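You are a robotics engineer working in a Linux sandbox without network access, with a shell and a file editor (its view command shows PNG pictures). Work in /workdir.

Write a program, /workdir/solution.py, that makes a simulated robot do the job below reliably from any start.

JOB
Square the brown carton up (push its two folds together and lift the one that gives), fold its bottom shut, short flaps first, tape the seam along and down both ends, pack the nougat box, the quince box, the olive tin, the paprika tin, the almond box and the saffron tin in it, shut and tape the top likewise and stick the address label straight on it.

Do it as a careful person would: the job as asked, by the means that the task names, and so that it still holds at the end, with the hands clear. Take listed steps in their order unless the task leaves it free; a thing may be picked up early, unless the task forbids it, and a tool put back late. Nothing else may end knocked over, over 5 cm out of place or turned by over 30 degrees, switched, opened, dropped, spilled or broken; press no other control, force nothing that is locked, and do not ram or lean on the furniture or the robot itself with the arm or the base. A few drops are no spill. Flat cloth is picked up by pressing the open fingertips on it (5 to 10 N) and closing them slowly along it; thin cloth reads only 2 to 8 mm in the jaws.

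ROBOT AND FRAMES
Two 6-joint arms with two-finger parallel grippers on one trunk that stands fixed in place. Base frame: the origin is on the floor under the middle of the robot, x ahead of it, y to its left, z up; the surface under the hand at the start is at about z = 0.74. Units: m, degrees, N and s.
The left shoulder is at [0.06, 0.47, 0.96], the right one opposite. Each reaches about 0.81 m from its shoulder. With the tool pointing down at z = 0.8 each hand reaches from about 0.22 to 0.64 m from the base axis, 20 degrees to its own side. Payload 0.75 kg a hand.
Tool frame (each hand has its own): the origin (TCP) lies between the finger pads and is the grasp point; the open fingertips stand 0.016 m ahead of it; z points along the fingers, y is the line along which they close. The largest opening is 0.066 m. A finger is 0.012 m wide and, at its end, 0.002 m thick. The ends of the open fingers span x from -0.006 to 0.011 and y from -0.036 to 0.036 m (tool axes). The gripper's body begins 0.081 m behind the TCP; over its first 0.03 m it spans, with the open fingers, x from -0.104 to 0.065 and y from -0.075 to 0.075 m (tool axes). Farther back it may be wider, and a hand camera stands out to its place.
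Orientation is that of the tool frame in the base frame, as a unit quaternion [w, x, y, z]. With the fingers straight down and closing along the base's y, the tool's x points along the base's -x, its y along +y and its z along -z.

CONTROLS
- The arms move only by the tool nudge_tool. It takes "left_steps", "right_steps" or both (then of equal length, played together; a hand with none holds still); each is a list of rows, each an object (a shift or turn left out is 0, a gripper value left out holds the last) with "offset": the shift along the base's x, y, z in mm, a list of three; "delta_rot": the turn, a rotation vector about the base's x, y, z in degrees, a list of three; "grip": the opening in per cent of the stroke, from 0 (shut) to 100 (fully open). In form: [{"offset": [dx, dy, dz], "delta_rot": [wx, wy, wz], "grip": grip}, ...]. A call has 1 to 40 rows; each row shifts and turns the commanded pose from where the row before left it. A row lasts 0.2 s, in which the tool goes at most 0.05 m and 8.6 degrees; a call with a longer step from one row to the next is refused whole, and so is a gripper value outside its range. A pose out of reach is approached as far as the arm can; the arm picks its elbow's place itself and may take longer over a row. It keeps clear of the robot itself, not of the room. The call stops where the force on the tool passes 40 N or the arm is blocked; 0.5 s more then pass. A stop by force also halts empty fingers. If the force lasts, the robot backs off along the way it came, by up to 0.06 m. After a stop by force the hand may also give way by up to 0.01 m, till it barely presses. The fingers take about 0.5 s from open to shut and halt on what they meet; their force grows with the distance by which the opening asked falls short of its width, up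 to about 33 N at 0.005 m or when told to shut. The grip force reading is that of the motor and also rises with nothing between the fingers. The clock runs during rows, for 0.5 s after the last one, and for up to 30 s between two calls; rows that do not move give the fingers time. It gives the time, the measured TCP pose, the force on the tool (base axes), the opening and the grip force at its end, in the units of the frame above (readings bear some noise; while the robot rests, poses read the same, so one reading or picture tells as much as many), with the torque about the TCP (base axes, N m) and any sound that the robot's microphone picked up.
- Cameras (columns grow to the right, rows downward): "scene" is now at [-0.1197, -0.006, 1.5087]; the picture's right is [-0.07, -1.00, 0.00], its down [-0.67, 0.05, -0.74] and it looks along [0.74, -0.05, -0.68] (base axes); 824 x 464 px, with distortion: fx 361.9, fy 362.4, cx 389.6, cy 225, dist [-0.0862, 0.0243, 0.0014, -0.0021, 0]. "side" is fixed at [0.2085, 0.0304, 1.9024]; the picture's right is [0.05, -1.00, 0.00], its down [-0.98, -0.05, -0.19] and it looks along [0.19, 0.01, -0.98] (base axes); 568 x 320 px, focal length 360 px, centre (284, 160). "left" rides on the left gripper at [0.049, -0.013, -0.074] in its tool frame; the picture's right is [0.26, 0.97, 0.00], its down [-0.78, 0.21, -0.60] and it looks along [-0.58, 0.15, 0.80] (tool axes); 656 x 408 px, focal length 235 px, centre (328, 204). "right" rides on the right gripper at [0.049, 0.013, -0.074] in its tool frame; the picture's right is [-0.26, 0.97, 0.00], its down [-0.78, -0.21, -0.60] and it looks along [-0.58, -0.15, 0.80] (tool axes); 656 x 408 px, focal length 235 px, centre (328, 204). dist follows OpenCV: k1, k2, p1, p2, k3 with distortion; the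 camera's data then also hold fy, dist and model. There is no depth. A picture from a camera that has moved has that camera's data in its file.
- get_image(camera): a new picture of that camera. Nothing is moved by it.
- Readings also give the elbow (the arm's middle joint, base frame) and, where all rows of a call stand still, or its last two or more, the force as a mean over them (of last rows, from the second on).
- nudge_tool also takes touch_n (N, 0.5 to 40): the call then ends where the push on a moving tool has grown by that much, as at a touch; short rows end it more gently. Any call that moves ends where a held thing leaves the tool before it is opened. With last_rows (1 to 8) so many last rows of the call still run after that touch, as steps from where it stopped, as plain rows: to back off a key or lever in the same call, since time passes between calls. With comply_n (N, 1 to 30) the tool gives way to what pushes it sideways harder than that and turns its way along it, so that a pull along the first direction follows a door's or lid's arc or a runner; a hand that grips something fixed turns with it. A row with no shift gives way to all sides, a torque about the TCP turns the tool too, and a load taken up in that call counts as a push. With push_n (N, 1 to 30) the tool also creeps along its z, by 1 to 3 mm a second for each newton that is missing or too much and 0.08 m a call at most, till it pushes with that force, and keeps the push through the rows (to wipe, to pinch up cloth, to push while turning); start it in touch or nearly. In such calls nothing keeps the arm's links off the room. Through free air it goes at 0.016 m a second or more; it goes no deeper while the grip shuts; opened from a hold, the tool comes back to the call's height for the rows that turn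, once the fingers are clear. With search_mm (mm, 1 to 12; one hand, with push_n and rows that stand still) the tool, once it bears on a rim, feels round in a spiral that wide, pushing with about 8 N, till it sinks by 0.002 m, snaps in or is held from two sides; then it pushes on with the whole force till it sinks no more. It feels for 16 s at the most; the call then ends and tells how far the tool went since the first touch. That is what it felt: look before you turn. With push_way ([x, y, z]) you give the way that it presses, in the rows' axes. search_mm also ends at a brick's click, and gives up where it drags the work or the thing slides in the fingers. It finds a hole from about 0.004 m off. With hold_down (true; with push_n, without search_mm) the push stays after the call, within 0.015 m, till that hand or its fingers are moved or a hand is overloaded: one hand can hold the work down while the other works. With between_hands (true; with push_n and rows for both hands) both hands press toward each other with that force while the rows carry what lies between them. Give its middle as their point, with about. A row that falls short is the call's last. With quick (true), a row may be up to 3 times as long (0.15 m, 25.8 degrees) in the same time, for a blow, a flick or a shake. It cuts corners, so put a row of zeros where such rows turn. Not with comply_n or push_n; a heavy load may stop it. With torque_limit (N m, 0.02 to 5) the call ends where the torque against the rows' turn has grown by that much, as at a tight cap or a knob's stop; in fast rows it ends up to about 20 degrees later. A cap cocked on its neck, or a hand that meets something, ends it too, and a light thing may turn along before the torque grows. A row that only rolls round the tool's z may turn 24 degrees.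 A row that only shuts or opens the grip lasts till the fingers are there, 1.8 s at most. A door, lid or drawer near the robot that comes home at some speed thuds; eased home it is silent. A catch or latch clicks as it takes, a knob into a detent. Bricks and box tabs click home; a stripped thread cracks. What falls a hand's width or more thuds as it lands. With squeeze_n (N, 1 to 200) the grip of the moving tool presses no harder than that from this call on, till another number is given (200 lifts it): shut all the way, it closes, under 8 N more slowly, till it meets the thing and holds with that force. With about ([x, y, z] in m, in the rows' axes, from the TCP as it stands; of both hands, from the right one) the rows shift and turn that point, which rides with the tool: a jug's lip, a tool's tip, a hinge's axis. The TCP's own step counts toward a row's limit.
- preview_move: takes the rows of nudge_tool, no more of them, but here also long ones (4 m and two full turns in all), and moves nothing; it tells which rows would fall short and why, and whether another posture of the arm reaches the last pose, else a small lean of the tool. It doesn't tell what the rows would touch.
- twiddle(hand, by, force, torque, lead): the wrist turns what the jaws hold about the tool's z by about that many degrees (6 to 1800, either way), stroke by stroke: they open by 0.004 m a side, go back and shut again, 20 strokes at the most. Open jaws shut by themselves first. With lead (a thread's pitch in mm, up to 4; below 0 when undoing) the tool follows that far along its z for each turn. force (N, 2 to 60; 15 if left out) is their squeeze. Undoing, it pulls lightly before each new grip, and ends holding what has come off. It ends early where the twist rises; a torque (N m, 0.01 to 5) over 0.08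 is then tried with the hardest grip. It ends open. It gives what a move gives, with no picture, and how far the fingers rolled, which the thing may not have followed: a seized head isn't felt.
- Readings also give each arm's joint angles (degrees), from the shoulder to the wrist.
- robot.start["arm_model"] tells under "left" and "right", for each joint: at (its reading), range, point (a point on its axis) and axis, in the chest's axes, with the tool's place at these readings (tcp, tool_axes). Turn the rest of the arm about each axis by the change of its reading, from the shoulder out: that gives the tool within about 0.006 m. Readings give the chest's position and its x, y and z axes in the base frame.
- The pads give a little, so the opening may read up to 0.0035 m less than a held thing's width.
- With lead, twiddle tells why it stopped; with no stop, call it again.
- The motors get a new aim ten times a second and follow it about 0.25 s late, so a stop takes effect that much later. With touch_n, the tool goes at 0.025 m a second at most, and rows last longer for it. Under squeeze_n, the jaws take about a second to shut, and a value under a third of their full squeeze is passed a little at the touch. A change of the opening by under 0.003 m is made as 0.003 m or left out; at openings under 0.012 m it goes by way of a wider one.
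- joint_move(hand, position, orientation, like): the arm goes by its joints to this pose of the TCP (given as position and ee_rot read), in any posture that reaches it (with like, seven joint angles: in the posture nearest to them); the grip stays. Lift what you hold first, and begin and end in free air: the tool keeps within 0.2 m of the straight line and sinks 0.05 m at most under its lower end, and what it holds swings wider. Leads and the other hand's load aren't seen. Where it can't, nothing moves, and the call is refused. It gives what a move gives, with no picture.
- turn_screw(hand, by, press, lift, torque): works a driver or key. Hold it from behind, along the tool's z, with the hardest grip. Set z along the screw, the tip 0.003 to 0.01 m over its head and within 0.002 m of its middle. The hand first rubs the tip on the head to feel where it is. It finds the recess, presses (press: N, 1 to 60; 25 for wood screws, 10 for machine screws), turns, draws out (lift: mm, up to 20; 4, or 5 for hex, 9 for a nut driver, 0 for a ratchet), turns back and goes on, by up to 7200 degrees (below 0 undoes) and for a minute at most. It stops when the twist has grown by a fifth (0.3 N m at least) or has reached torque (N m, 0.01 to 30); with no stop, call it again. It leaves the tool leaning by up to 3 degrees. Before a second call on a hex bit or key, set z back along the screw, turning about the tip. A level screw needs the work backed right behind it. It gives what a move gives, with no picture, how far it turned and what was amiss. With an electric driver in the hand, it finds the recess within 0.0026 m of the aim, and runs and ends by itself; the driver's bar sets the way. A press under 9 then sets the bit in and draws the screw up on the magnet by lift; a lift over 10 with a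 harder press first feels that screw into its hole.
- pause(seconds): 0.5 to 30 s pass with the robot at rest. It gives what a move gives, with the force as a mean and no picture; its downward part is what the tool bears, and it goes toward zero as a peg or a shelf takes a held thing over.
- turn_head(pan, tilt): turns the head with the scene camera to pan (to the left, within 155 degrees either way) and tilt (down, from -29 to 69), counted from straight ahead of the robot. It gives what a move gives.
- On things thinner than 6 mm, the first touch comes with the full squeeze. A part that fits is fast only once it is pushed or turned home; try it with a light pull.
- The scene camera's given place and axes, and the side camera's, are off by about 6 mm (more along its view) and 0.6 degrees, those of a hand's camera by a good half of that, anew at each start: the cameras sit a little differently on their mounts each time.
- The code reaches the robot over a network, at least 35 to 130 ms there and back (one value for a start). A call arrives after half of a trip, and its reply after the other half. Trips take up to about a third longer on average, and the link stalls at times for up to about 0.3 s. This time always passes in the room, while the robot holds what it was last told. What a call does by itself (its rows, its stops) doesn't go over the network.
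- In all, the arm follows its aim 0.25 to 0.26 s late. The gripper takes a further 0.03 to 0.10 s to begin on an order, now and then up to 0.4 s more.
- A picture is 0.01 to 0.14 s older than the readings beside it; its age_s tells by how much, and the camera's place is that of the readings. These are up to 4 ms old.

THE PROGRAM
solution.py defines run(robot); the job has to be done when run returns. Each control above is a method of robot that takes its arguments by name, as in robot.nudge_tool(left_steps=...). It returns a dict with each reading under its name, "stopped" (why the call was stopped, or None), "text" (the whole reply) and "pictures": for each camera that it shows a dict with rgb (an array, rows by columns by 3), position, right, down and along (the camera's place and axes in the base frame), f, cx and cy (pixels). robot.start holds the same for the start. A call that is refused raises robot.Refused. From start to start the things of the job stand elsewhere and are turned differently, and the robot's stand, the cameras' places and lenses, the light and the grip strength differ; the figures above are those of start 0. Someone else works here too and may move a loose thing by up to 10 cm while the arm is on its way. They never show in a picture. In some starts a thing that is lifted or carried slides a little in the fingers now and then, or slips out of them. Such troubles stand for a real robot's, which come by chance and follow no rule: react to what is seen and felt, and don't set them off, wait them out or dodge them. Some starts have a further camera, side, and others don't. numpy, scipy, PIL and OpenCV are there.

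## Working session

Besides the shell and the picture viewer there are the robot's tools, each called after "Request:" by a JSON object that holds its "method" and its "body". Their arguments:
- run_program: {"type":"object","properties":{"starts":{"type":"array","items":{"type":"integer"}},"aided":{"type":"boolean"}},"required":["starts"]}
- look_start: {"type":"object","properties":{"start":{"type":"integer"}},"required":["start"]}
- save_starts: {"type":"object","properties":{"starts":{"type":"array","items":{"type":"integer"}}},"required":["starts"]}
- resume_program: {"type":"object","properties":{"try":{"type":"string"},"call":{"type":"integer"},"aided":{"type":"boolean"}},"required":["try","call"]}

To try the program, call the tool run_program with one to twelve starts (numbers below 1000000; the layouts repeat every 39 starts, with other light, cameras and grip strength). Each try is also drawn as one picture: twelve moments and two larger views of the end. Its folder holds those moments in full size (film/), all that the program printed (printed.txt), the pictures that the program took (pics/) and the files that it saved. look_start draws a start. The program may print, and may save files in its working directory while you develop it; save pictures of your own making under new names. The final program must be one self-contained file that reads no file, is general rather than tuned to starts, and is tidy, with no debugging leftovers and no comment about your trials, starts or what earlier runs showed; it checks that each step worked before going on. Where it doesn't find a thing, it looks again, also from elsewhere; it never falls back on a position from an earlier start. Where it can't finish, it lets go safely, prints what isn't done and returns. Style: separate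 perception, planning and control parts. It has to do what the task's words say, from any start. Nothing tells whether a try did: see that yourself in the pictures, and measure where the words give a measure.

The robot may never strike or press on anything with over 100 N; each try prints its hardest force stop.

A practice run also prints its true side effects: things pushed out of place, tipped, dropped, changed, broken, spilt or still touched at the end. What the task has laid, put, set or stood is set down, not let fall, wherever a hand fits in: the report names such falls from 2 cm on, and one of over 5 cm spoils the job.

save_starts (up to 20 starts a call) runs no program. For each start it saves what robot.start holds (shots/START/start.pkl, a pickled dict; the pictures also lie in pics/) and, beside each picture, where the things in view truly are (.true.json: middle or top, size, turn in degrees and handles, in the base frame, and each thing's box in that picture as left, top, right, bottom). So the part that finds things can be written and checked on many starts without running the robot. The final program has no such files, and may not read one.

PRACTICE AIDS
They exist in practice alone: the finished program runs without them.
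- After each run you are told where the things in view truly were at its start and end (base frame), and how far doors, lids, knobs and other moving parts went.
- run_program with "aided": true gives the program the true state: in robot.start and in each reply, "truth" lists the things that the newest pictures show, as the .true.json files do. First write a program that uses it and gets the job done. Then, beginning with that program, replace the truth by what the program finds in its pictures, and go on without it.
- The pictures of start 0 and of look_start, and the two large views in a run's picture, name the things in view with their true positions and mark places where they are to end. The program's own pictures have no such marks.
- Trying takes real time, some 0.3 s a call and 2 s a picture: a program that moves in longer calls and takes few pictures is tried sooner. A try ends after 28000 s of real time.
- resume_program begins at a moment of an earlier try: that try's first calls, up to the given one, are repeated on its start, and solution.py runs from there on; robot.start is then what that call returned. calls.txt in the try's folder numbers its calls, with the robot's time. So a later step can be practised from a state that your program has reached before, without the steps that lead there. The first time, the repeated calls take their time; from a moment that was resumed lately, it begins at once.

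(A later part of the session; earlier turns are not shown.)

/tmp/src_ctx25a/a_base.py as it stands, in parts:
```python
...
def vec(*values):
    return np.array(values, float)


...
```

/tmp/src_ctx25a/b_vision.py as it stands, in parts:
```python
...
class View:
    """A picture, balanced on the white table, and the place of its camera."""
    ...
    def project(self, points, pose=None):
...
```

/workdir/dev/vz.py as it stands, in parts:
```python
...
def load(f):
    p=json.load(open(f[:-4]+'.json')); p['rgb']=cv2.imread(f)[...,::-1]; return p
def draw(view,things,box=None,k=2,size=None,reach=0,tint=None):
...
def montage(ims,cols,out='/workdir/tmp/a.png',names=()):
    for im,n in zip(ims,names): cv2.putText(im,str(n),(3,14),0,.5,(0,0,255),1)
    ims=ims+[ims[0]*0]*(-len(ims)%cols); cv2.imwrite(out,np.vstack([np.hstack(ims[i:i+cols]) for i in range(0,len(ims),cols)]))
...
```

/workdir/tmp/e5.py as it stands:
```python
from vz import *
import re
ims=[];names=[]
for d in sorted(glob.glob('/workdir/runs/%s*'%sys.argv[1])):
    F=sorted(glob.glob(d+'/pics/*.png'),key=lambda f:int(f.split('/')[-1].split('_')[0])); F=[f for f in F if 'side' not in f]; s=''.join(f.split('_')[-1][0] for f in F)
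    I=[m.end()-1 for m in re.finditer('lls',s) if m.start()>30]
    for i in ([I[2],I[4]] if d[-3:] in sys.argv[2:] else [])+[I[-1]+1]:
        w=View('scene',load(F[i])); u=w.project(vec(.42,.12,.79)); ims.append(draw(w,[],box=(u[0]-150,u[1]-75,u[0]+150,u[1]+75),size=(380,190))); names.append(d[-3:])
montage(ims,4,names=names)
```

```bash
cd /workdir && export PYTHONPATH=dev:tmp:$PYTHONPATH OMP_NUM_THREADS=1 && cat runs/142_*/printed.txt; python3 tmp/e5.py 142 538 && cp tmp/a.png tmp/a5.png; python3 tmp/e4.py 142 && cp tmp/a.png tmp/a4.png; python3 tmp/e3.py 142 && cp tmp/a.png tmp/a3.png; for d in runs/142_*; do echo -n "${d: -3} "; ls $d/pics | grep png | sort -n | sed 's/.*_\(.\)[a-z]*.png/\1/' | tr -d '\n'; echo; done; grep -v "nudge_tool$\|get_image$" runs/142_start539/calls.txt; sed -n 612,738p src/g_job.py
```

```text
529 lrsssllllllllrrrrrrrrssrsssssssssssssssssssssssssssssssssssssssssrssrlssssssssllsllllsllsllsllsllsllssssssssssssssssssssssssrssrlrrsss
530 lrsssllllllllrrrrrrrrssrssssssssssssssssssssssssssssrssrlssssssssllsllssllllsllllsllsllslllslllssssssssssssssssssssrssrlrrsss
531 lrsssllllllllrrrrrrrrssrsssssssssssssssssssssssssrssrlssssssssllsllllsllsllsllsllslllsssssssssssssssssssssrssrlrrsss
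532 lrsssllllllllrrrrrrrrssrssssssssssssssssssssssssssrssrlssssssssllsllsllsllsllslllsssssssssssssssssssssrssrlssssssssssssssrssrlsssssssssssssssssssssssrssrlrrsss
533 lrsssllllllllrrrrrrrrssrssssssssssssssssssssssssssssssssssrssrlssssssssllsllllsllsllsllsllllsllsllssssssssssssssssssssssssrssrlrrsss
534 lrsssllllllllrrrrrrrrssrssssssssssssssssssssssssssrssrlssssssssllssllllsllsllsllsllsllssssssssssssssssssssssssssrssrlrrsss
535 lrsssllllllllrrrrrrrrssrssssssssssssssssssssrsrsssssssssssrssrlssssssssllsllssllllsllsllsllsllsssssssssssssssssssssssssrssrlrrsss
536 lrsssllllllllrrrrrrrrssrsssssssssssssssssssssssssssssssssssssssssrssrlssssssssllsllsllsllslllsllssssssssssssssssssssssrssrlrrsss
537 lrsssllllllllrrrrrrrrssrsssssssssssssssssssssssssssrssrlssssssssllsllslllsllllsllslllsllssssssssssssssssssssrssrlrrsss
538 lrsssllllllllrrrrrrrrssrsssssssssssssssssssssssssssssssssrssrlssssssssllsllsllsllsllsllssssssssssssssssssssssrssrlrrsss
539 lrsssllllllllrrrrrrrrssrsssssssssssssssssssssssssssrssrlssssssssllsllsllsllsllslllssssssssssssssrsrsrssssssssssrssrlrrsss
540 lrsssllllllllrrrrrrrrssrssssssssssssssssssssssssssrssrlssssssssllsllsllsllsllsllsssssssssssssssssssssrssrlrrsss
3 6.7 s turn_head
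74 163.3 s pause
90 203.5 s joint_move
101 221.1 s joint_move
114 262.1 s pause
152 335.1 s joint_move
163 349.1 s joint_move
200 409.2 s joint_move
210 423.2 s joint_move
232 478.6 s joint_move
243 512.3 s joint_move
257 543.4 s pause
377 769.1 s pause
393 822.0 s pause
416 886.4 s joint_move
425 905.4 s joint_move
449 947.6 s joint_move
466 967.7 s joint_move
470 974.5 s joint_move
484 992.6 s joint_move
492 1007.5 s joint_move
500 1018.4 s joint_move
535 1079.4 s joint_move
545 1093.3 s joint_move
            self.take_gun()
        self.put_gun_back()

    def roll(self, leg, lead=0, step=0.008):
        holding = self.arms["left"].pose.p
        self.work({"right": taping(self.carton, self.grip, leg, lead=lead)}, step=step)
        if norm(self.arms["left"].pose.p - holding) > 0.012:
            raise Slipped("the carton has given way under the tape gun")

    def steer(self, leg):
        """Puts the roller where this leg ends, however the gun has moved in the jaws."""
        for _ in range(3):
            self.see_gun_in_hand()
            end = taping(self.carton, self.grip, leg)[-1:]
            if norm((end[0][0] @ self.grip.inverse()).p - (self.arms["right"].pose @ self.grip.inverse()).p) < 0.006:
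                return
            self.work({"right": end})

    def press_on(self, legs, way, force, lead, most):
        """Leads the roller into an end of the carton, so that the wrist feels it all along; returns how far it is led."""
        arm = self.arms["right"]
        free, lever = arm.twist, cross((arm.pose @ self.grip.inverse()).p - arm.pose.p, way) @ arm.pose.R[:, 2]
        for leg in legs:
            for _ in range(4):
                self.roll(leg, lead)
                lack = force - (free - arm.twist) / lever
                if -2.5 < lack < 0.8 or lack > 0 and lead >= most:
                    break
                lead = min(lead + np.clip(lack / 350, -0.004, 0.005), most)
        return lead

    def ready_gun(self):
        """Brings the gun over the far end, with a new grip if it slides on the way."""
        for _ in range(5):
            try:
                self.take_gun()
                self.check_grip()
                self.approach("right", [taping(self.carton, self.grip, *TAPING)], but=("left",))
                self.body.settle("right")
                return self.steer("over the far end")
            except Slipped:
                self.put_gun_down()
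        raise Failure("the tape gun does not stay in the hand")

    def lay_tape(self):
        """One strip, without lifting the roller."""
        self.roll("behind the far end", step=0.015)
        self.steer("behind the far end")
        self.roll("up the far end", self.press_on(["onto the far end"], -self.carton.u, 5.2, 0.014, 0.018))
        self.see_gun_in_hand(True)
        self.roll("to the left hand")
        self.see_gun_in_hand(True, END_ON)
        self.pin()
        if gapes(self.carton, self.look()):
            raise Slipped("the right flap has come up beside the tape gun")
        for leg in ("past the middle", "to the near edge"):
            self.roll(leg)
            self.see_gun_in_hand(True, END_ON)
        self.roll("round the near edge")
        self.steer("round the near edge")
        self.press_on([("near end", depth) for depth in NEAR_DEPTHS], self.carton.u, 3.6, 0.009, 0.023)
        self.roll("off", step=0.015)

    def tape(self):
        """Weak jaws cannot press the roller on the far end, so one that stays bare is turned to the front."""
        for attempt in range(5):
            if not self.arms["left"].push.any():
                self.see_carton(dict.fromkeys((LEFT, RIGHT), (10, 90)), 0.04)
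                self.shut_long_flaps()
            self.ready_gun()
            try:
                self.lay_tape()
            except Slipped:
                with contextlib.suppress(Slipped):
                    self.lift_gun_off()
            self.back_off("left", self.carton.w * 0.04 + Z * 0.04)
            self.park("left")
            self.put_gun_back()
            bare = self.bare_part()
            if not bare:
                return
            if bare == "far end" and attempt % 2:
                self.turn_round()
        raise Failure(f"the tape does not take on the {bare}")

    def turn_round(self):
        self.bring_to(turning_place, 33)
        goal = self.carton.moved(self.carton.numbers[:3] + (0, 0, 180))
        for _ in range(8):
            before = self.carton
            self.drag_toward(goal)
            self.park(*HANDS)
            if self.see_which(*(part_way(before, self.carton, part) for part in (1, 0.7, 0.35))).yaw > goal.yaw - 12:
                return
        raise Failure("the carton does not turn round")

    def lift_gun_off(self):
        roller = (self.arms["right"].pose @ self.grip.inverse()).p - self.carton.top
        out = self.carton.u * np.sign(roller @ self.carton.u) * 0.012 * (roller[2] < 0)
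        self.room.things["carton"] = self.carton.with_flaps({LEFT: 35, RIGHT: 35}).parts()
        self.back_off("right", out, out + Z * (0.06 - roller[2]))

    def bare_part(self):
        """What lacks its tape, if anything. Glare and the carton hide parts of the strip from the head; the hands look at these."""
        moved, view = self.see_carton(radius=0.04), self.look()
        if tape_on_lid(self.carton, view, (-0.016, 0, 0.016)) < 0.05:
            return "seam"
        if tape_on_end(self.carton, view, NEAR) < 0.05:
            return "near end"
        if moved > MOVED:
            self.bring_to(taping_station, 33)
        c, places = self.carton, np.linspace(0.032, 0.096, 5)
        if tape_on_lid(c, self.look_at_end("right", -1, (0.1, 0.07, 0.13), 0.024), -places) < 0.12:
            return "seam"
        view = self.look_at_end("left", 1, (0.165, 0.07, 0.09), 0.064)
        if tape_on_lid(c, view, places) < 0.12:
            return "seam"
        return "far end" if tape_on_end(c, view, FAR) < 0.1 else None

    def look_at_end(self, hand, way, eye, depth):
        """A picture of one half of the lid, and of its end wall down to this depth."""
        c = self.carton
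        points = [c.top + c.u * way * along + c.w * aside - Z * down
                  for along, down in ((0.03, 0), (0.109, depth / 2), (0.109, depth)) for aside in (-0.055, 0, 0.055)]
        view = self.look_closely(hand, points, eye[2], (0.02, 0.05), way * (c.u * eye[0] + c.w * eye[1]))
        self.park(hand)
        return view
```

View /workdir/tmp/a5.png

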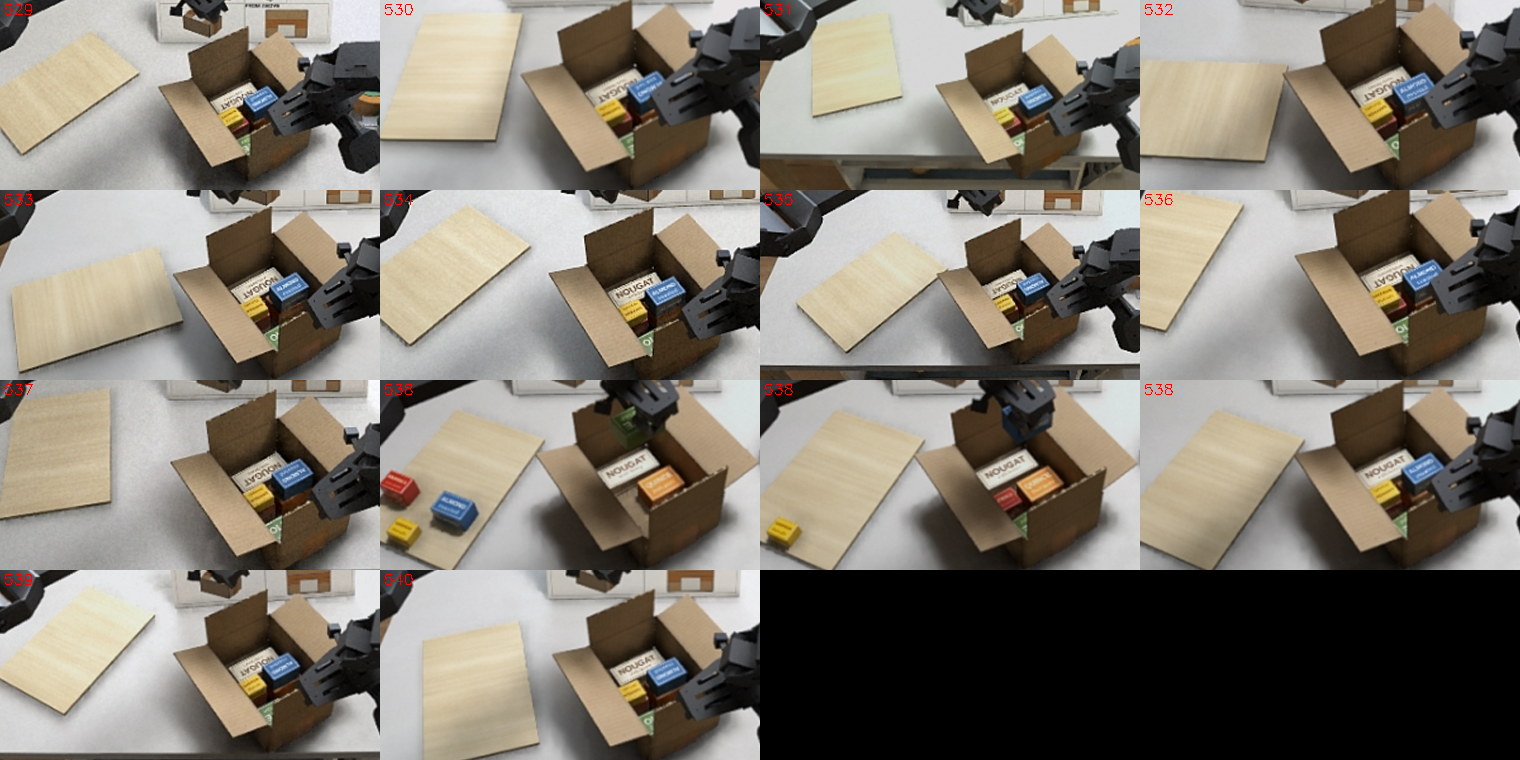

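View /workdir/tmp/a4.png

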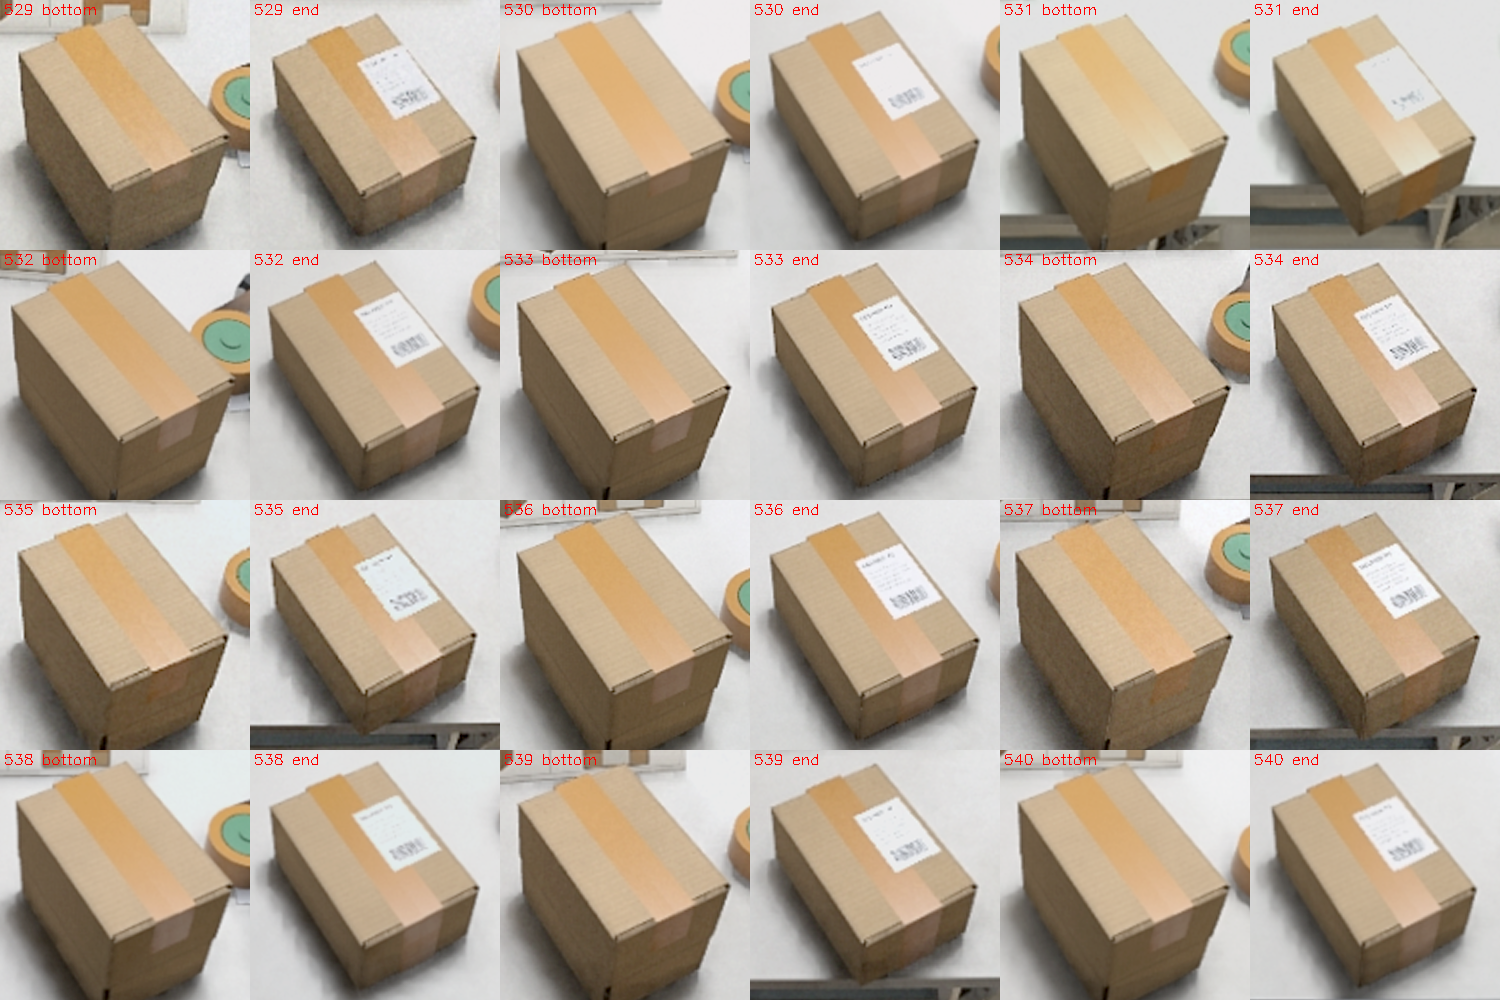

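View /workdir/tmp/a3.png

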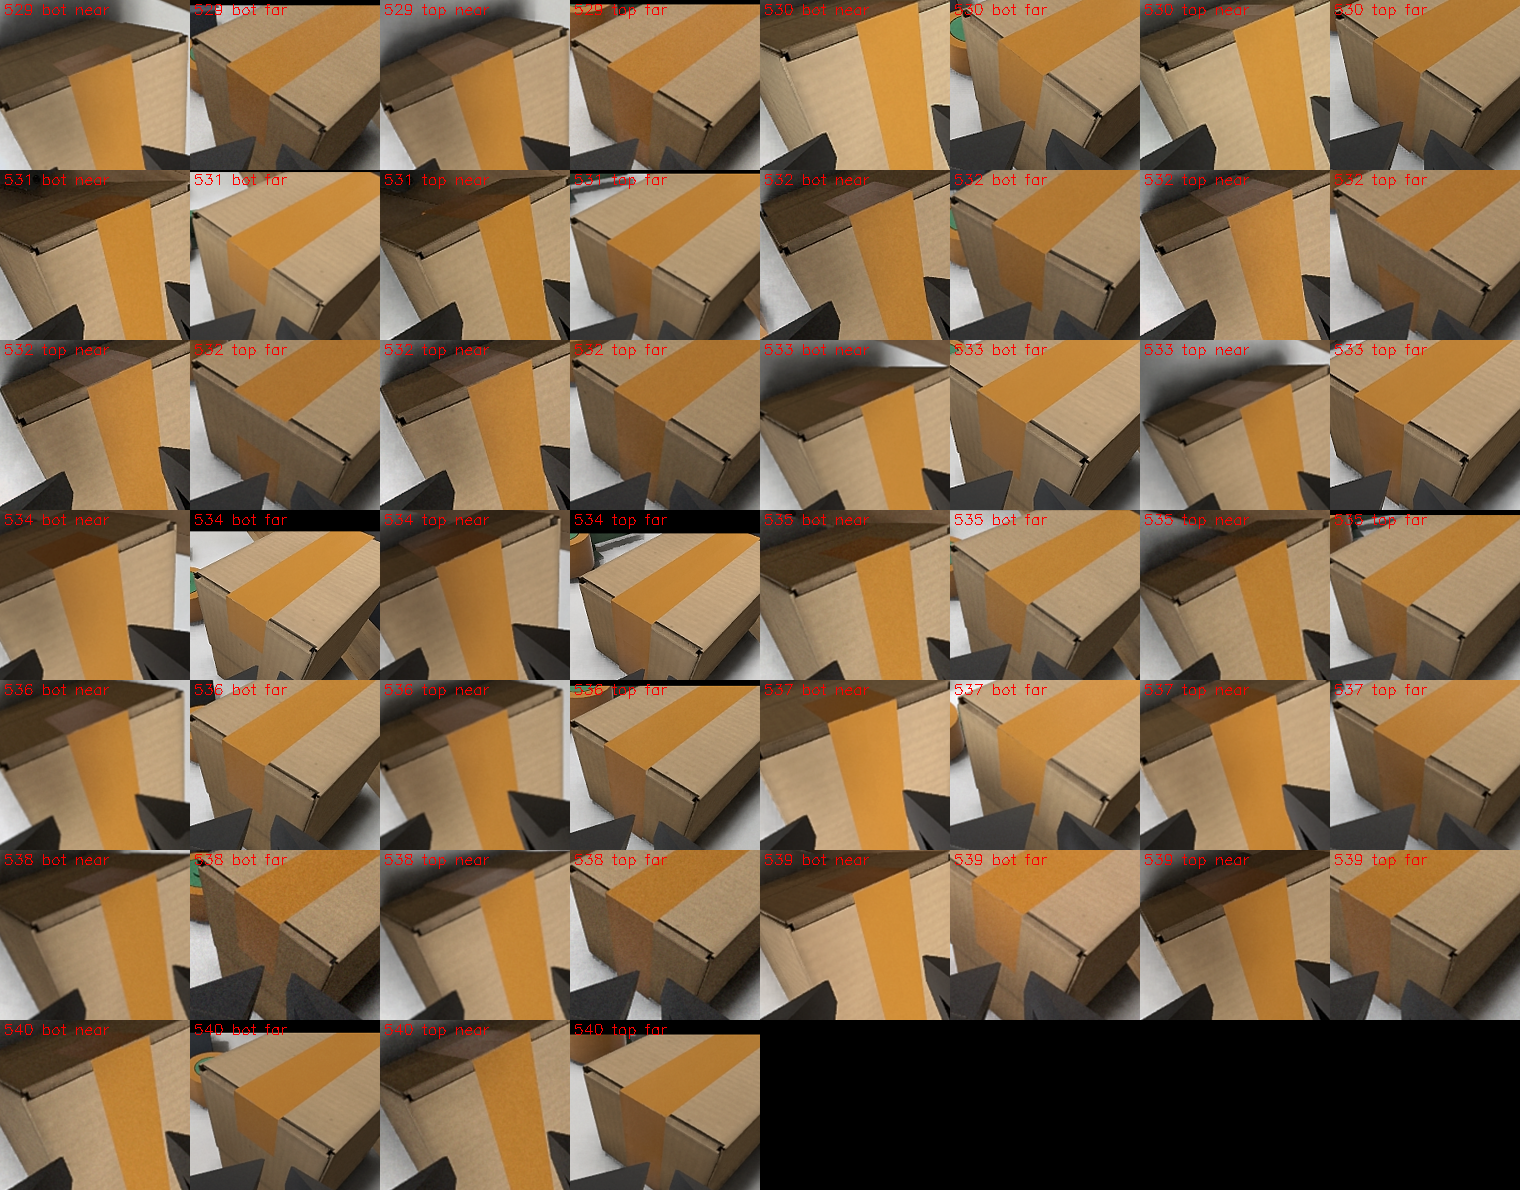

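```bash
cd /workdir && export PYTHONPATH=dev:tmp:$PYTHONPATH OMP_NUM_THREADS=1 && cat tmp/p1.py; sed -n 247,262p src/g_job.py; sed -n 573,613p src/g_job.py; cat > tmp/p2.py <<'E'
from vz import *
import re
ims=[];names=[]
for run in sys.argv[1:]:
    F=sorted(glob.glob('runs/%s/pics/*.png'%run),key=lambda f:int(f.split('/')[-1].split('_')[0])); s=''.join(f.split('_')[-1][0] for f in F)
    m=[m for m in re.finditer('ss(rs)+rs',s) if m.start()>35][0]
    for f in F[m.start()-1:m.end()+1]:
        w=View('x',load(f))
        if 'scene' in f: u=w.project(vec(.42,-.2,.84)); box=(u[0]-135,u[1]-90,u[0]+135,u[1]+90)
        else: box=(22,0,634,408)
        ims.append(draw(w,[],box=box,size=(375,250))); names.append(run[-3:]+' '+f.split('/')[-1][:5])
montage(ims,4,names=names)
E
python3 tmp/p2.py 142_start539 142_start535
```

```text
from vz import *
ims=[];names=[]
for a in sys.argv[1:]:
    if '_' in a: run=a; continue
    f,=glob.glob('runs/%s/pics/%s_*.png'%(run,a)); w=View('scene' if 'scene' in f else 'x',load(f)); u=w.project(vec(.42,.12,.82))
    ims.append(draw(w,[],box=(u[0]-150,u[1]-95,u[0]+150,u[1]+95) if 'scene' in f else (0,0,656,408),size=(380,238))); names.append(run[-3:]+' '+a)
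montage(ims,4,names=names)
    def see_gun_in_hand(self, on_lid=False, least=0):
        """Notes how the gun sits in the jaws now, if its roller has moved by more than least."""
        tool = self.arms["right"].pose
        expected = tool @ self.grip.inverse()
        gun, score = find_held_gun(expected, self.grip.p, self.look(hiding=("left",)), self.carton.parts())
        if score > 0.5 and norm(gun.p - expected.p) > least:
            gap = gun.p[2] - self.carton.top[2] - ROLLER
            self.grip = (gun - Z * min(gap, 0.004) * on_lid).inverse() @ tool
        self.check_grip()

    def check_grip(self):
        if self.grip.p[2] > GUN_GRIP.p[2] + 0.014 or self.grip.gap(GUN_GRIP)[1] > 16:
            raise Slipped("the tape gun does not sit right in the hand")


# ======================================================================================
    def take_gun(self):
        strokes = self.line_up(lambda: {"right": [fetching_gun(self.gun, gun_grip(self.room, self.gun))]}, self.see_gun,
                               {"right": 0.036}, {"right": (False, True)}, ("gun",))
        self.grip = self.gun.inverse() @ strokes["right"][2][0]
        self.follow(strokes, 1, 2)
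        self.body.settle("right")
        self.follow(strokes, 2, 3, step=0.012)
        self.body.settle("right")
        self.grasp(strokes, 200, gun_load(self.grip))
        del self.room.things["gun"]
        self.work(strokes, 3, step=0.02)

    def put_gun_down(self):
        """Lays the gun in its place, if it is still in the hand, and looks where it lies."""
        arm = self.arms["right"]
        with contextlib.suppress(Slipped):
            if self.loads["right"] is not None:
                strokes = {"right": fetching_gun(self.room.gun_home, self.grip)[::-1]}
                self.approach("right", [strokes["right"]], flips=(False, True))
                self.follow(strokes, 1, 2)
                self.body.settle("right")
                self.work(strokes, 2, 4, step=0.006)
        gun = arm.pose @ self.grip.inverse()
        self.note_gun(lying_gun((*(gun @ GUN_CENTRE)[:2], yaw_of(gun))))
        self.release("right", 0.036)
        self.follow({"right": [stop(arm.goal - arm.goal.R[:, 2] * back + Z * up) for back, up in ((0.035, 0), (0.06, 0.03))]})
        self.see_gun_closely()

    def put_gun_back(self):
        for _ in range(4):
            self.put_gun_down()
            if gun_gap(self.gun, self.room.gun_home) < 0.4:
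                return self.park("right")
            with contextlib.suppress(Slipped):
                self.take_gun()
        raise Failure("the tape gun does not come back to its place")

    def move_gun(self):
        with contextlib.suppress(Slipped):
            self.take_gun()
        self.put_gun_back()
```

View /workdir/tmp/a.png

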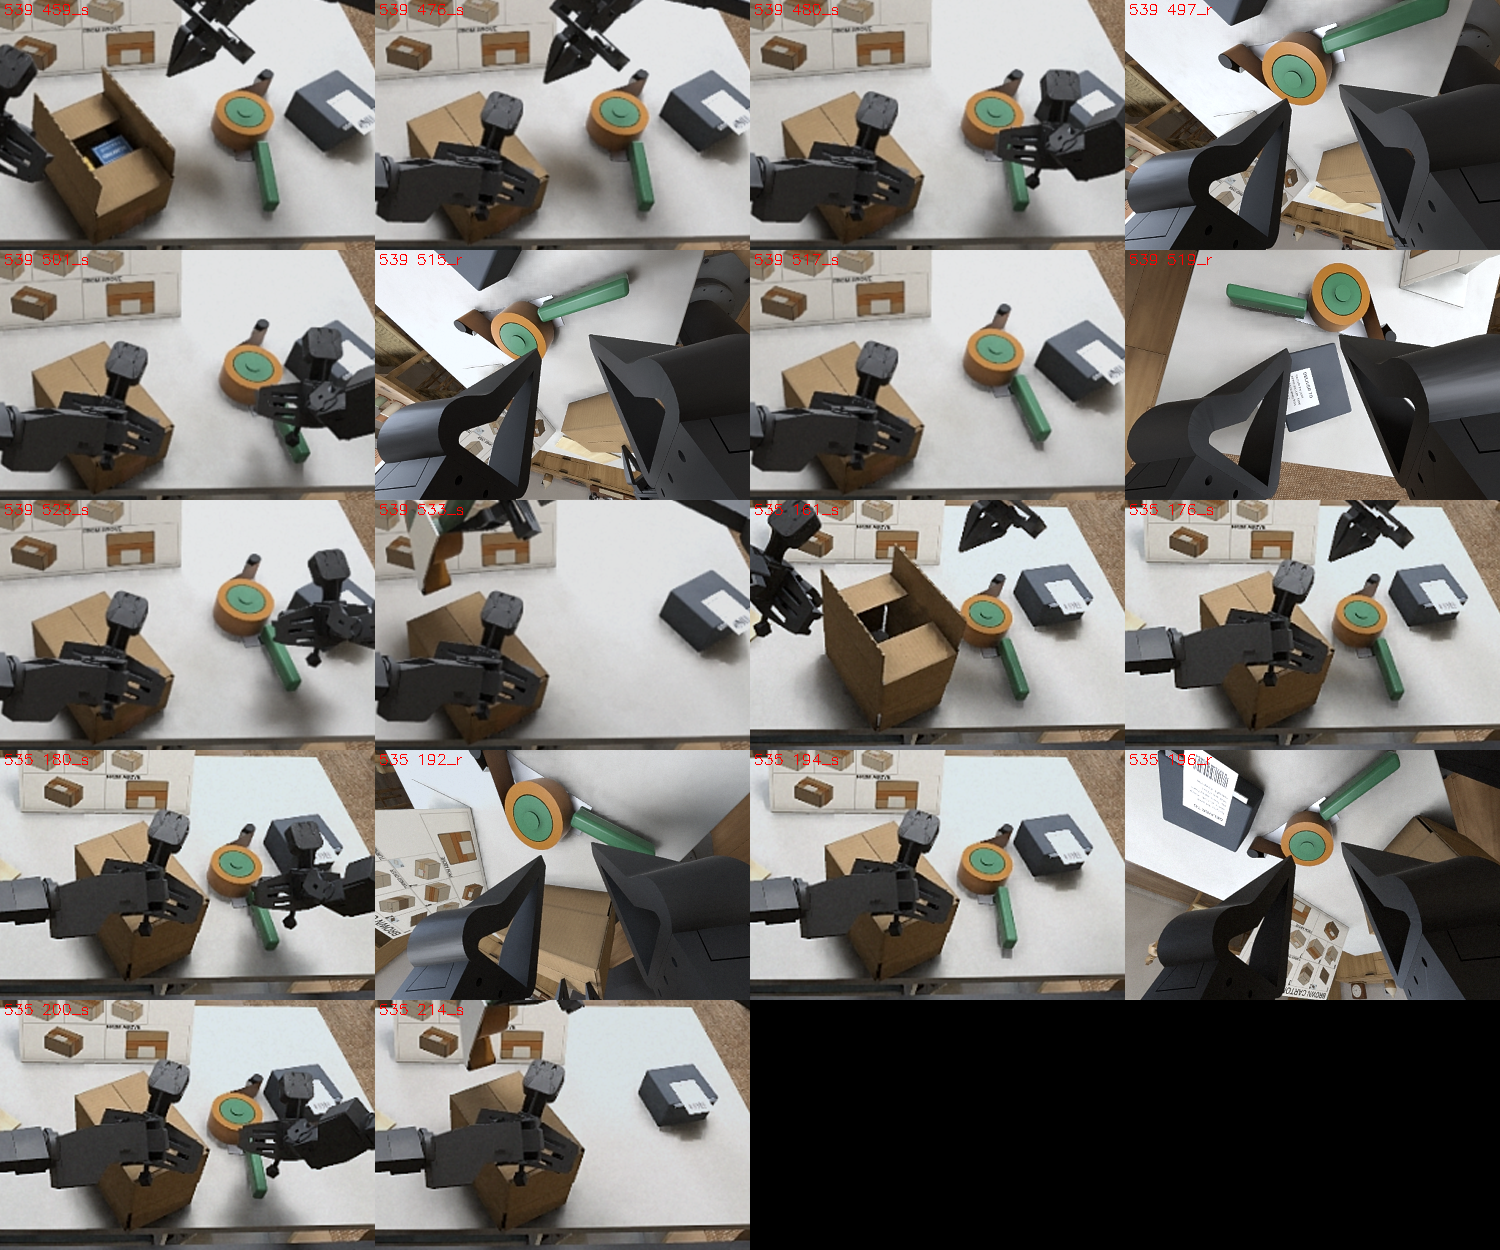

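```bash
cd /workdir && cp solution.py /tmp/final_eecfa443.py && ./mk.sh "UNTIL=99;RESUME=None;TRUTH=0;VERBOSE=0" && grep -n -A22 "^def gun_grip" src/e_plan.py && grep -n -A14 "^def fetching_gun\|^def gun_gap" src/*.py | cut -d- -f3- | head -50
```

```text
690:def gun_grip(room, gun):
691-    """The working grip or, if the gun lies too near something for that, one that does for moving it."""
692-    def margin(grip):
693-        return rehearse(room, "right", [fetching_gun(gun, grip)], 0.036, (False, True), ("gun", "table")) + 6 * (grip is GUN_GRIP)
694-
695-    if gun_gap(gun, room.gun_home) < 0.4 or margin(GUN_GRIP) > 0:
696-        return GUN_GRIP
697-    return max([GUN_GRIP, *MOVING_GRIPS], key=margin)
698-
699-
700-def fetching_room(gun, carton):
701-    """How many millimetres the hand that takes the gun keeps from the shut carton."""
702-    hand, parts = hand_balls(0.036), carton.with_flaps(dict.fromkeys(range(4), 90)).parts()
703-    return 1000 * min((part.distance(pose @ hand[:, :3]) - hand[:, 3]).min()
704-                      for pose, _ in fetching_gun(gun, GUN_GRIP) for part in parts)
705-
706-
707-def gun_gap(gun, other):
708-    """How far two places of the gun are apart, as a share of what still counts as the same place."""
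709-    return max(norm(gun @ GUN_CENTRE - other @ GUN_CENTRE) / 0.05, gun.gap(other)[1] / 30)
710-
711-
712-def gun_place(room, gun, flat):
src/e_plan.py:449:def fetching_gun(gun, grip):
    """The gun is gripped at stop 2; backward, this puts it down."""
    tool = gun @ grip
    return [stop(tool - tool.R[:, 2] * 0.06 + Z * 0.03), stop(tool - tool.R[:, 2] * 0.035), stop(tool)] + [
        gun_stop(gun + Z * height, grip) for height in (0.003, 0.02, 0.1)]


NEAR_DEPTHS = (20, 31, 42, 53, 62)

# The roller's middle along the seam and above the lid; the share of the lead by which it is led into an end, which grows up
# the far one as the jaws yield; its push on the lid; the gun's pitch, and its slew, which keeps the side plate off the far edge.
TAPING = {
    "over the far end": [(-0.135, 0.03, 0, 0, 62, 2)],
    "behind the far end": [(-0.139, 0, 0, 0, 68, 2), (-0.136, -0.04, 0, 0, 74, 2)],
    "onto the far end": [(-0.125, -0.04, 1, 0, 78, 2)],

src/e_plan.py:707:def gun_gap(gun, other):
    """How far two places of the gun are apart, as a share of what still counts as the same place."""
    return max(norm(gun @ GUN_CENTRE - other @ GUN_CENTRE) / 0.05, gun.gap(other)[1] / 30)


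def gun_place(room, gun, flat):
    """Where the gun is to lie between uses: elsewhere, if it is too near the flat carton's fold or the taping station."""
    label = room.things["feeder"][0]

    def margins(g):
        then = Room(room.things | {"gun": whole_gun(g)})
        yield fetching_room(g, Carton(0.358, -0.05, 32, 90, ON_FLAPS))
        yield rehearse(room, "right", [fetching_gun(g, GUN_GRIP)], 0.036, (False, True), ("gun", "table")) + (14 if g is gun else 4)
        if g is not gun:
            yield 1000 * room.gaps(np.c_[g @ GUN_BALLS[:, :3], GUN_BALLS[:, 3]], ("gun", "table")).min() - 5
```

Request:
{"method": "run_program", "body": {"starts": [539,578,532], "aided": true}}

```text
start 539: the program ran to its end; ended at 1081 s after 524 calls; force stops 0; side effects: none; picture: runs/143_start539/film.png
truly, at the start (base frame, m): brown carton middle [0.479, 0.063, 0.742], turned -112.0 degrees; nougat box middle [0.426, 0.433, 0.762], turned 61.0 degrees; brown carton inside top [0.44, 0.078, 0.813], turned -112.0 degrees; quince box middle [0.471, 0.349, 0.767], turned 61.0 degrees; olive tin middle [0.521, 0.44, 0.765], turned 61.0 degrees; paprika tin middle [0.537, 0.302, 0.77], turned 61.0 degrees; almond box middle [0.591, 0.402, 0.768], turned 61.0 degrees; saffron tin middle [0.62, 0.321, 0.762], turned 61.0 degrees; address label middle [0.469, -0.522, 0.815], turned -60.0 degrees; brown carton back bottom flap middle [0.349, -0.036, 0.751], turned to 0.0 degrees (shut 90.0, open 0.0); brown carton back wall middle [0.427, -0.067, 0.751], turned to 178.0 degrees (shut 90.0, open 0.0); goods board middle [0.514, 0.385, 0.745], turned 61.0 degrees; brown carton back top flap middle [0.505, -0.098, 0.751], turned to 0.0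 degrees (shut 90.0, open 0.0); brown carton front bottom flap middle [0.401, 0.094, 0.742], turned to 0.0 degrees (shut 90.0, open 0.0); brown carton left bottom flap middle [0.418, 0.125, 0.748], turned to 0.0 degrees (shut 90.0, open 0.0); brown carton left wall middle [0.492, 0.095, 0.748], turned to 2.0 degrees (shut 90.0, open 0.0)
truly, at the end (base frame, m): brown carton middle [0.338, 0.017, 0.79], turned 29.0 degrees; nougat box middle [0.427, -0.022, 0.759], turned 118.0 degrees; brown carton inside top [0.373, -0.046, 0.748], turned 29.0 degrees; quince box middle [0.391, -0.073, 0.76], turned 120.0 degrees; olive tin middle [0.31, -0.056, 0.762], turned 118.0 degrees; paprika tin middle [0.357, -0.011, 0.763], turned -61.0 degrees; almond box middle [0.389, -0.071, 0.795], turned 119.0 degrees; saffron tin middle [0.355, -0.01, 0.795], turned -61.0 degrees; address label middle [0.394, -0.075, 0.841], turned -61.0 degrees; label feeder middle [0.503, -0.503, 0.777], turned -60.0 degrees; green tape gun middle [0.447, -0.327, 0.769], turned -5.0 degrees; goods board middle [0.514, 0.385, 0.745], turned 61.0 degrees
truly, parts that move: brown carton back bottom flap turns from 90 (shut) to 0 (open) degrees: 0 at the start, -9.9 to 90.5 on the way, 90 at the end; brown carton back wall turns from 90 (shut) to 0 (open) degrees: 178 at the start, 45 to 178 on the way, 90.3 at the end; brown carton back top flap turns from 90 (shut) to 0 (open) degrees: 0 at the start, -124.4 to 90.7 on the way, 90.6 at the end; brown carton front bottom flap turns from 90 (shut) to 0 (open) degrees: 0 at the start, -2.2 to 90.5 on the way, 90 at the end; brown carton left bottom flap turns from 90 (shut) to 0 (open) degrees: 0 at the start, 0 to 139.9 on the way, 89.7 at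 the end; brown carton left wall turns from 90 (shut) to 0 (open) degrees: 2 at the start, 2 to 135 on the way, 89.7 at the end; brown carton front top flap turns from 90 (shut) to 0 (open) degrees: 0 at the start, -123.3 to 90.7 on the way, 90.5 at the end; brown carton left top flap turns from 90 (shut) to 0 (open) degrees: 0 at the start, 0 to 139.5 on the way, 92.9 at the end

start 578: the program ran to its end; ended at 1089 s after 546 calls; force stops 0; side effects: none; picture: runs/143_start578/film.png
truly, at the start (base frame, m): brown carton middle [0.479, 0.063, 0.742], turned -112.0 degrees; nougat box middle [0.426, 0.433, 0.762], turned 61.0 degrees; brown carton inside top [0.44, 0.078, 0.813], turned -112.0 degrees; quince box middle [0.471, 0.349, 0.767], turned 61.0 degrees; olive tin middle [0.521, 0.44, 0.765], turned 61.0 degrees; paprika tin middle [0.537, 0.302, 0.77], turned 61.0 degrees; almond box middle [0.591, 0.402, 0.768], turned 61.0 degrees; saffron tin middle [0.62, 0.321, 0.762], turned 61.0 degrees; address label middle [0.469, -0.522, 0.815], turned -60.0 degrees; brown carton back bottom flap middle [0.349, -0.036, 0.751], turned to 0.0 degrees (shut 90.0, open 0.0); brown carton back wall middle [0.427, -0.067, 0.751], turned to 178.0 degrees (shut 90.0, open 0.0); brown carton front bottom flap middle [0.401, 0.094, 0.742], turned to 0.0 degrees (shut 90.0, open 0.0); goods board middle [0.514, 0.385, 0.745], turned 61.0 degrees; brown carton left bottom flap middle [0.418, 0.125, 0.748], turned to 0.0 degrees (shut 90.0, open 0.0); brown carton back top flap middle [0.505, -0.098, 0.751], turned to 0.0 degrees (shut 90.0, open 0.0); brown carton left wall middle [0.492, 0.095, 0.748], turned to 2.0 degrees (shut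 90.0, open 0.0)
truly, at the end (base frame, m): brown carton middle [0.337, 0.015, 0.79], turned 29.0 degrees; nougat box middle [0.427, -0.024, 0.759], turned -62.0 degrees; quince box middle [0.386, -0.069, 0.761], turned 118.0 degrees; olive tin middle [0.308, -0.055, 0.762], turned -62.0 degrees; paprika tin middle [0.352, -0.009, 0.763], turned 118.0 degrees; almond box middle [0.389, -0.076, 0.795], turned -62.0 degrees; saffron tin middle [0.35, -0.012, 0.795], turned -62.0 degrees; address label middle [0.469, -0.522, 0.815], turned -60.0 degrees; label feeder middle [0.502, -0.503, 0.777], turned -60.0 degrees; green tape gun middle [0.447, -0.328, 0.769], turned -5.0 degrees; goods board middle [0.514, 0.385, 0.745], turned 61.0 degrees
truly, parts that move: brown carton back bottom flap turns from 90 (shut) to 0 (open) degrees: 0 at the start, -9.6 to 90.7 on the way, 90 at the end; brown carton back wall turns from 90 (shut) to 0 (open) degrees: 178 at the start, 45 to 178 on the way, 89.8 at the end; brown carton front bottom flap turns from 90 (shut) to 0 (open) degrees: 0 at the start, -1.4 to 90.7 on the way, 90 at the end; brown carton left bottom flap turns from 90 (shut) to 0 (open) degrees: 0 at the start, 0 to 141.9 on the way, 89.7 at the end; brown carton back top flap turns from 90 (shut) to 0 (open) degrees: 0 at the start, -123.1 to 90.8 on the way, 90.6 at the end; brown carton left wall turns from 90 (shut) to 0 (open) degrees: 2 at the start, 2 to 135 on the way, 90.2 at the end; brown carton left top flap turns from 90 (shut) to 0 (open) degrees: 0 at the start, 0 to 138.9 on the way, 94.5 at the end; brown carton front top flap turns from 90 (shut) to 0 (open) degrees: 0 at the start, -123.1 to 90.7 on the way, 90.7 at the end

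start 532: the program ran to its end; ended at 1492 s after 760 calls; force stops 0; side effects: none; picture: runs/143_start532/film.png
truly, at the start (base frame, m): brown carton middle [0.436, 0.08, 0.742], turned -72.0 degrees; nougat box middle [0.423, 0.276, 0.762], turned 176.0 degrees; brown carton inside top [0.396, 0.067, 0.813], turned -72.0 degrees; quince box middle [0.48, 0.353, 0.767], turned 176.0 degrees; olive tin middle [0.376, 0.359, 0.765], turned 176.0 degrees; paprika tin middle [0.494, 0.432, 0.77], turned 176.0 degrees; almond box middle [0.381, 0.439, 0.768], turned 176.0 degrees; saffron tin middle [0.441, 0.499, 0.762], turned 176.0 degrees; address label middle [0.406, -0.44, 0.815], turned -113.0 degrees; brown carton front bottom flap middle [0.356, 0.054, 0.742], turned to 0.0 degrees (shut 90.0, open 0.0); brown carton back bottom flap middle [0.399, -0.079, 0.751], turned to 0.0 degrees (shut 90.0, open 0.0); brown carton left bottom flap middle [0.349, 0.089, 0.748], turned to 0.0 degrees (shut 90.0, open 0.0); goods board middle [0.429, 0.376, 0.745], turned 176.0 degrees; brown carton back wall middle [0.478, -0.054, 0.751], turned to 178.0 degrees (shut 90.0, open 0.0); brown carton left wall middle [0.426, 0.113, 0.748], turned to 2.0 degrees (shut 90.0, open 0.0); brown carton front top flap middle [0.516, 0.105, 0.742], turned to 0.0 degrees (shut 90.0, open 0.0)
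truly, at the end (base frame, m): brown carton middle [0.403, -0.105, 0.79], turned -153.0 degrees; nougat box middle [0.316, -0.064, 0.759], turned 117.0 degrees; quince box middle [0.357, -0.014, 0.76], turned 117.0 degrees; olive tin middle [0.431, -0.036, 0.762], turned 117.0 degrees; paprika tin middle [0.388, -0.074, 0.763], turned -63.0 degrees; almond box middle [0.357, -0.014, 0.795], turned 115.0 degrees; saffron tin middle [0.389, -0.081, 0.795], turned 118.0 degrees; address label middle [0.391, -0.072, 0.841], turned -63.0 degrees; label feeder middle [0.441, -0.455, 0.777], turned -113.0 degrees; goods board middle [0.429, 0.376, 0.745], turned 176.0 degrees; green tape gun middle [0.44, -0.249, 0.769], turned 6.0 degrees
truly, parts that move: brown carton front bottom flap turns from 90 (shut) to 0 (open) degrees: 0 at the start, -2.1 to 90.8 on the way, 90 at the end; brown carton back bottom flap turns from 90 (shut) to 0 (open) degrees: 0 at the start, -9.7 to 90.8 on the way, 90 at the end; brown carton left bottom flap turns from 90 (shut) to 0 (open) degrees: 0 at the start, 0 to 139 on the way, 89.7 at the end; brown carton back wall turns from 90 (shut) to 0 (open) degrees: 178 at the start, 45 to 178 on the way, 90.1 at the end; brown carton left wall turns from 90 (shut) to 0 (open) degrees: 2 at the start, 2 to 135 on the way, 89.9 at the end; brown carton front top flap turns from 90 (shut) to 0 (open) degrees: 0 at the start, -125.1 to 90.7 on the way, 90.4 at the end; brown carton left top flap turns from 90 (shut) to 0 (open) degrees: 0 at the start, -0.2 to 139.4 on the way, 90.6 at the end; brown carton back top flap turns from 90 (shut) to 0 (open) degrees: 0 at the start, -124.8 to 90.7 on the way, 90.4 at the end
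```

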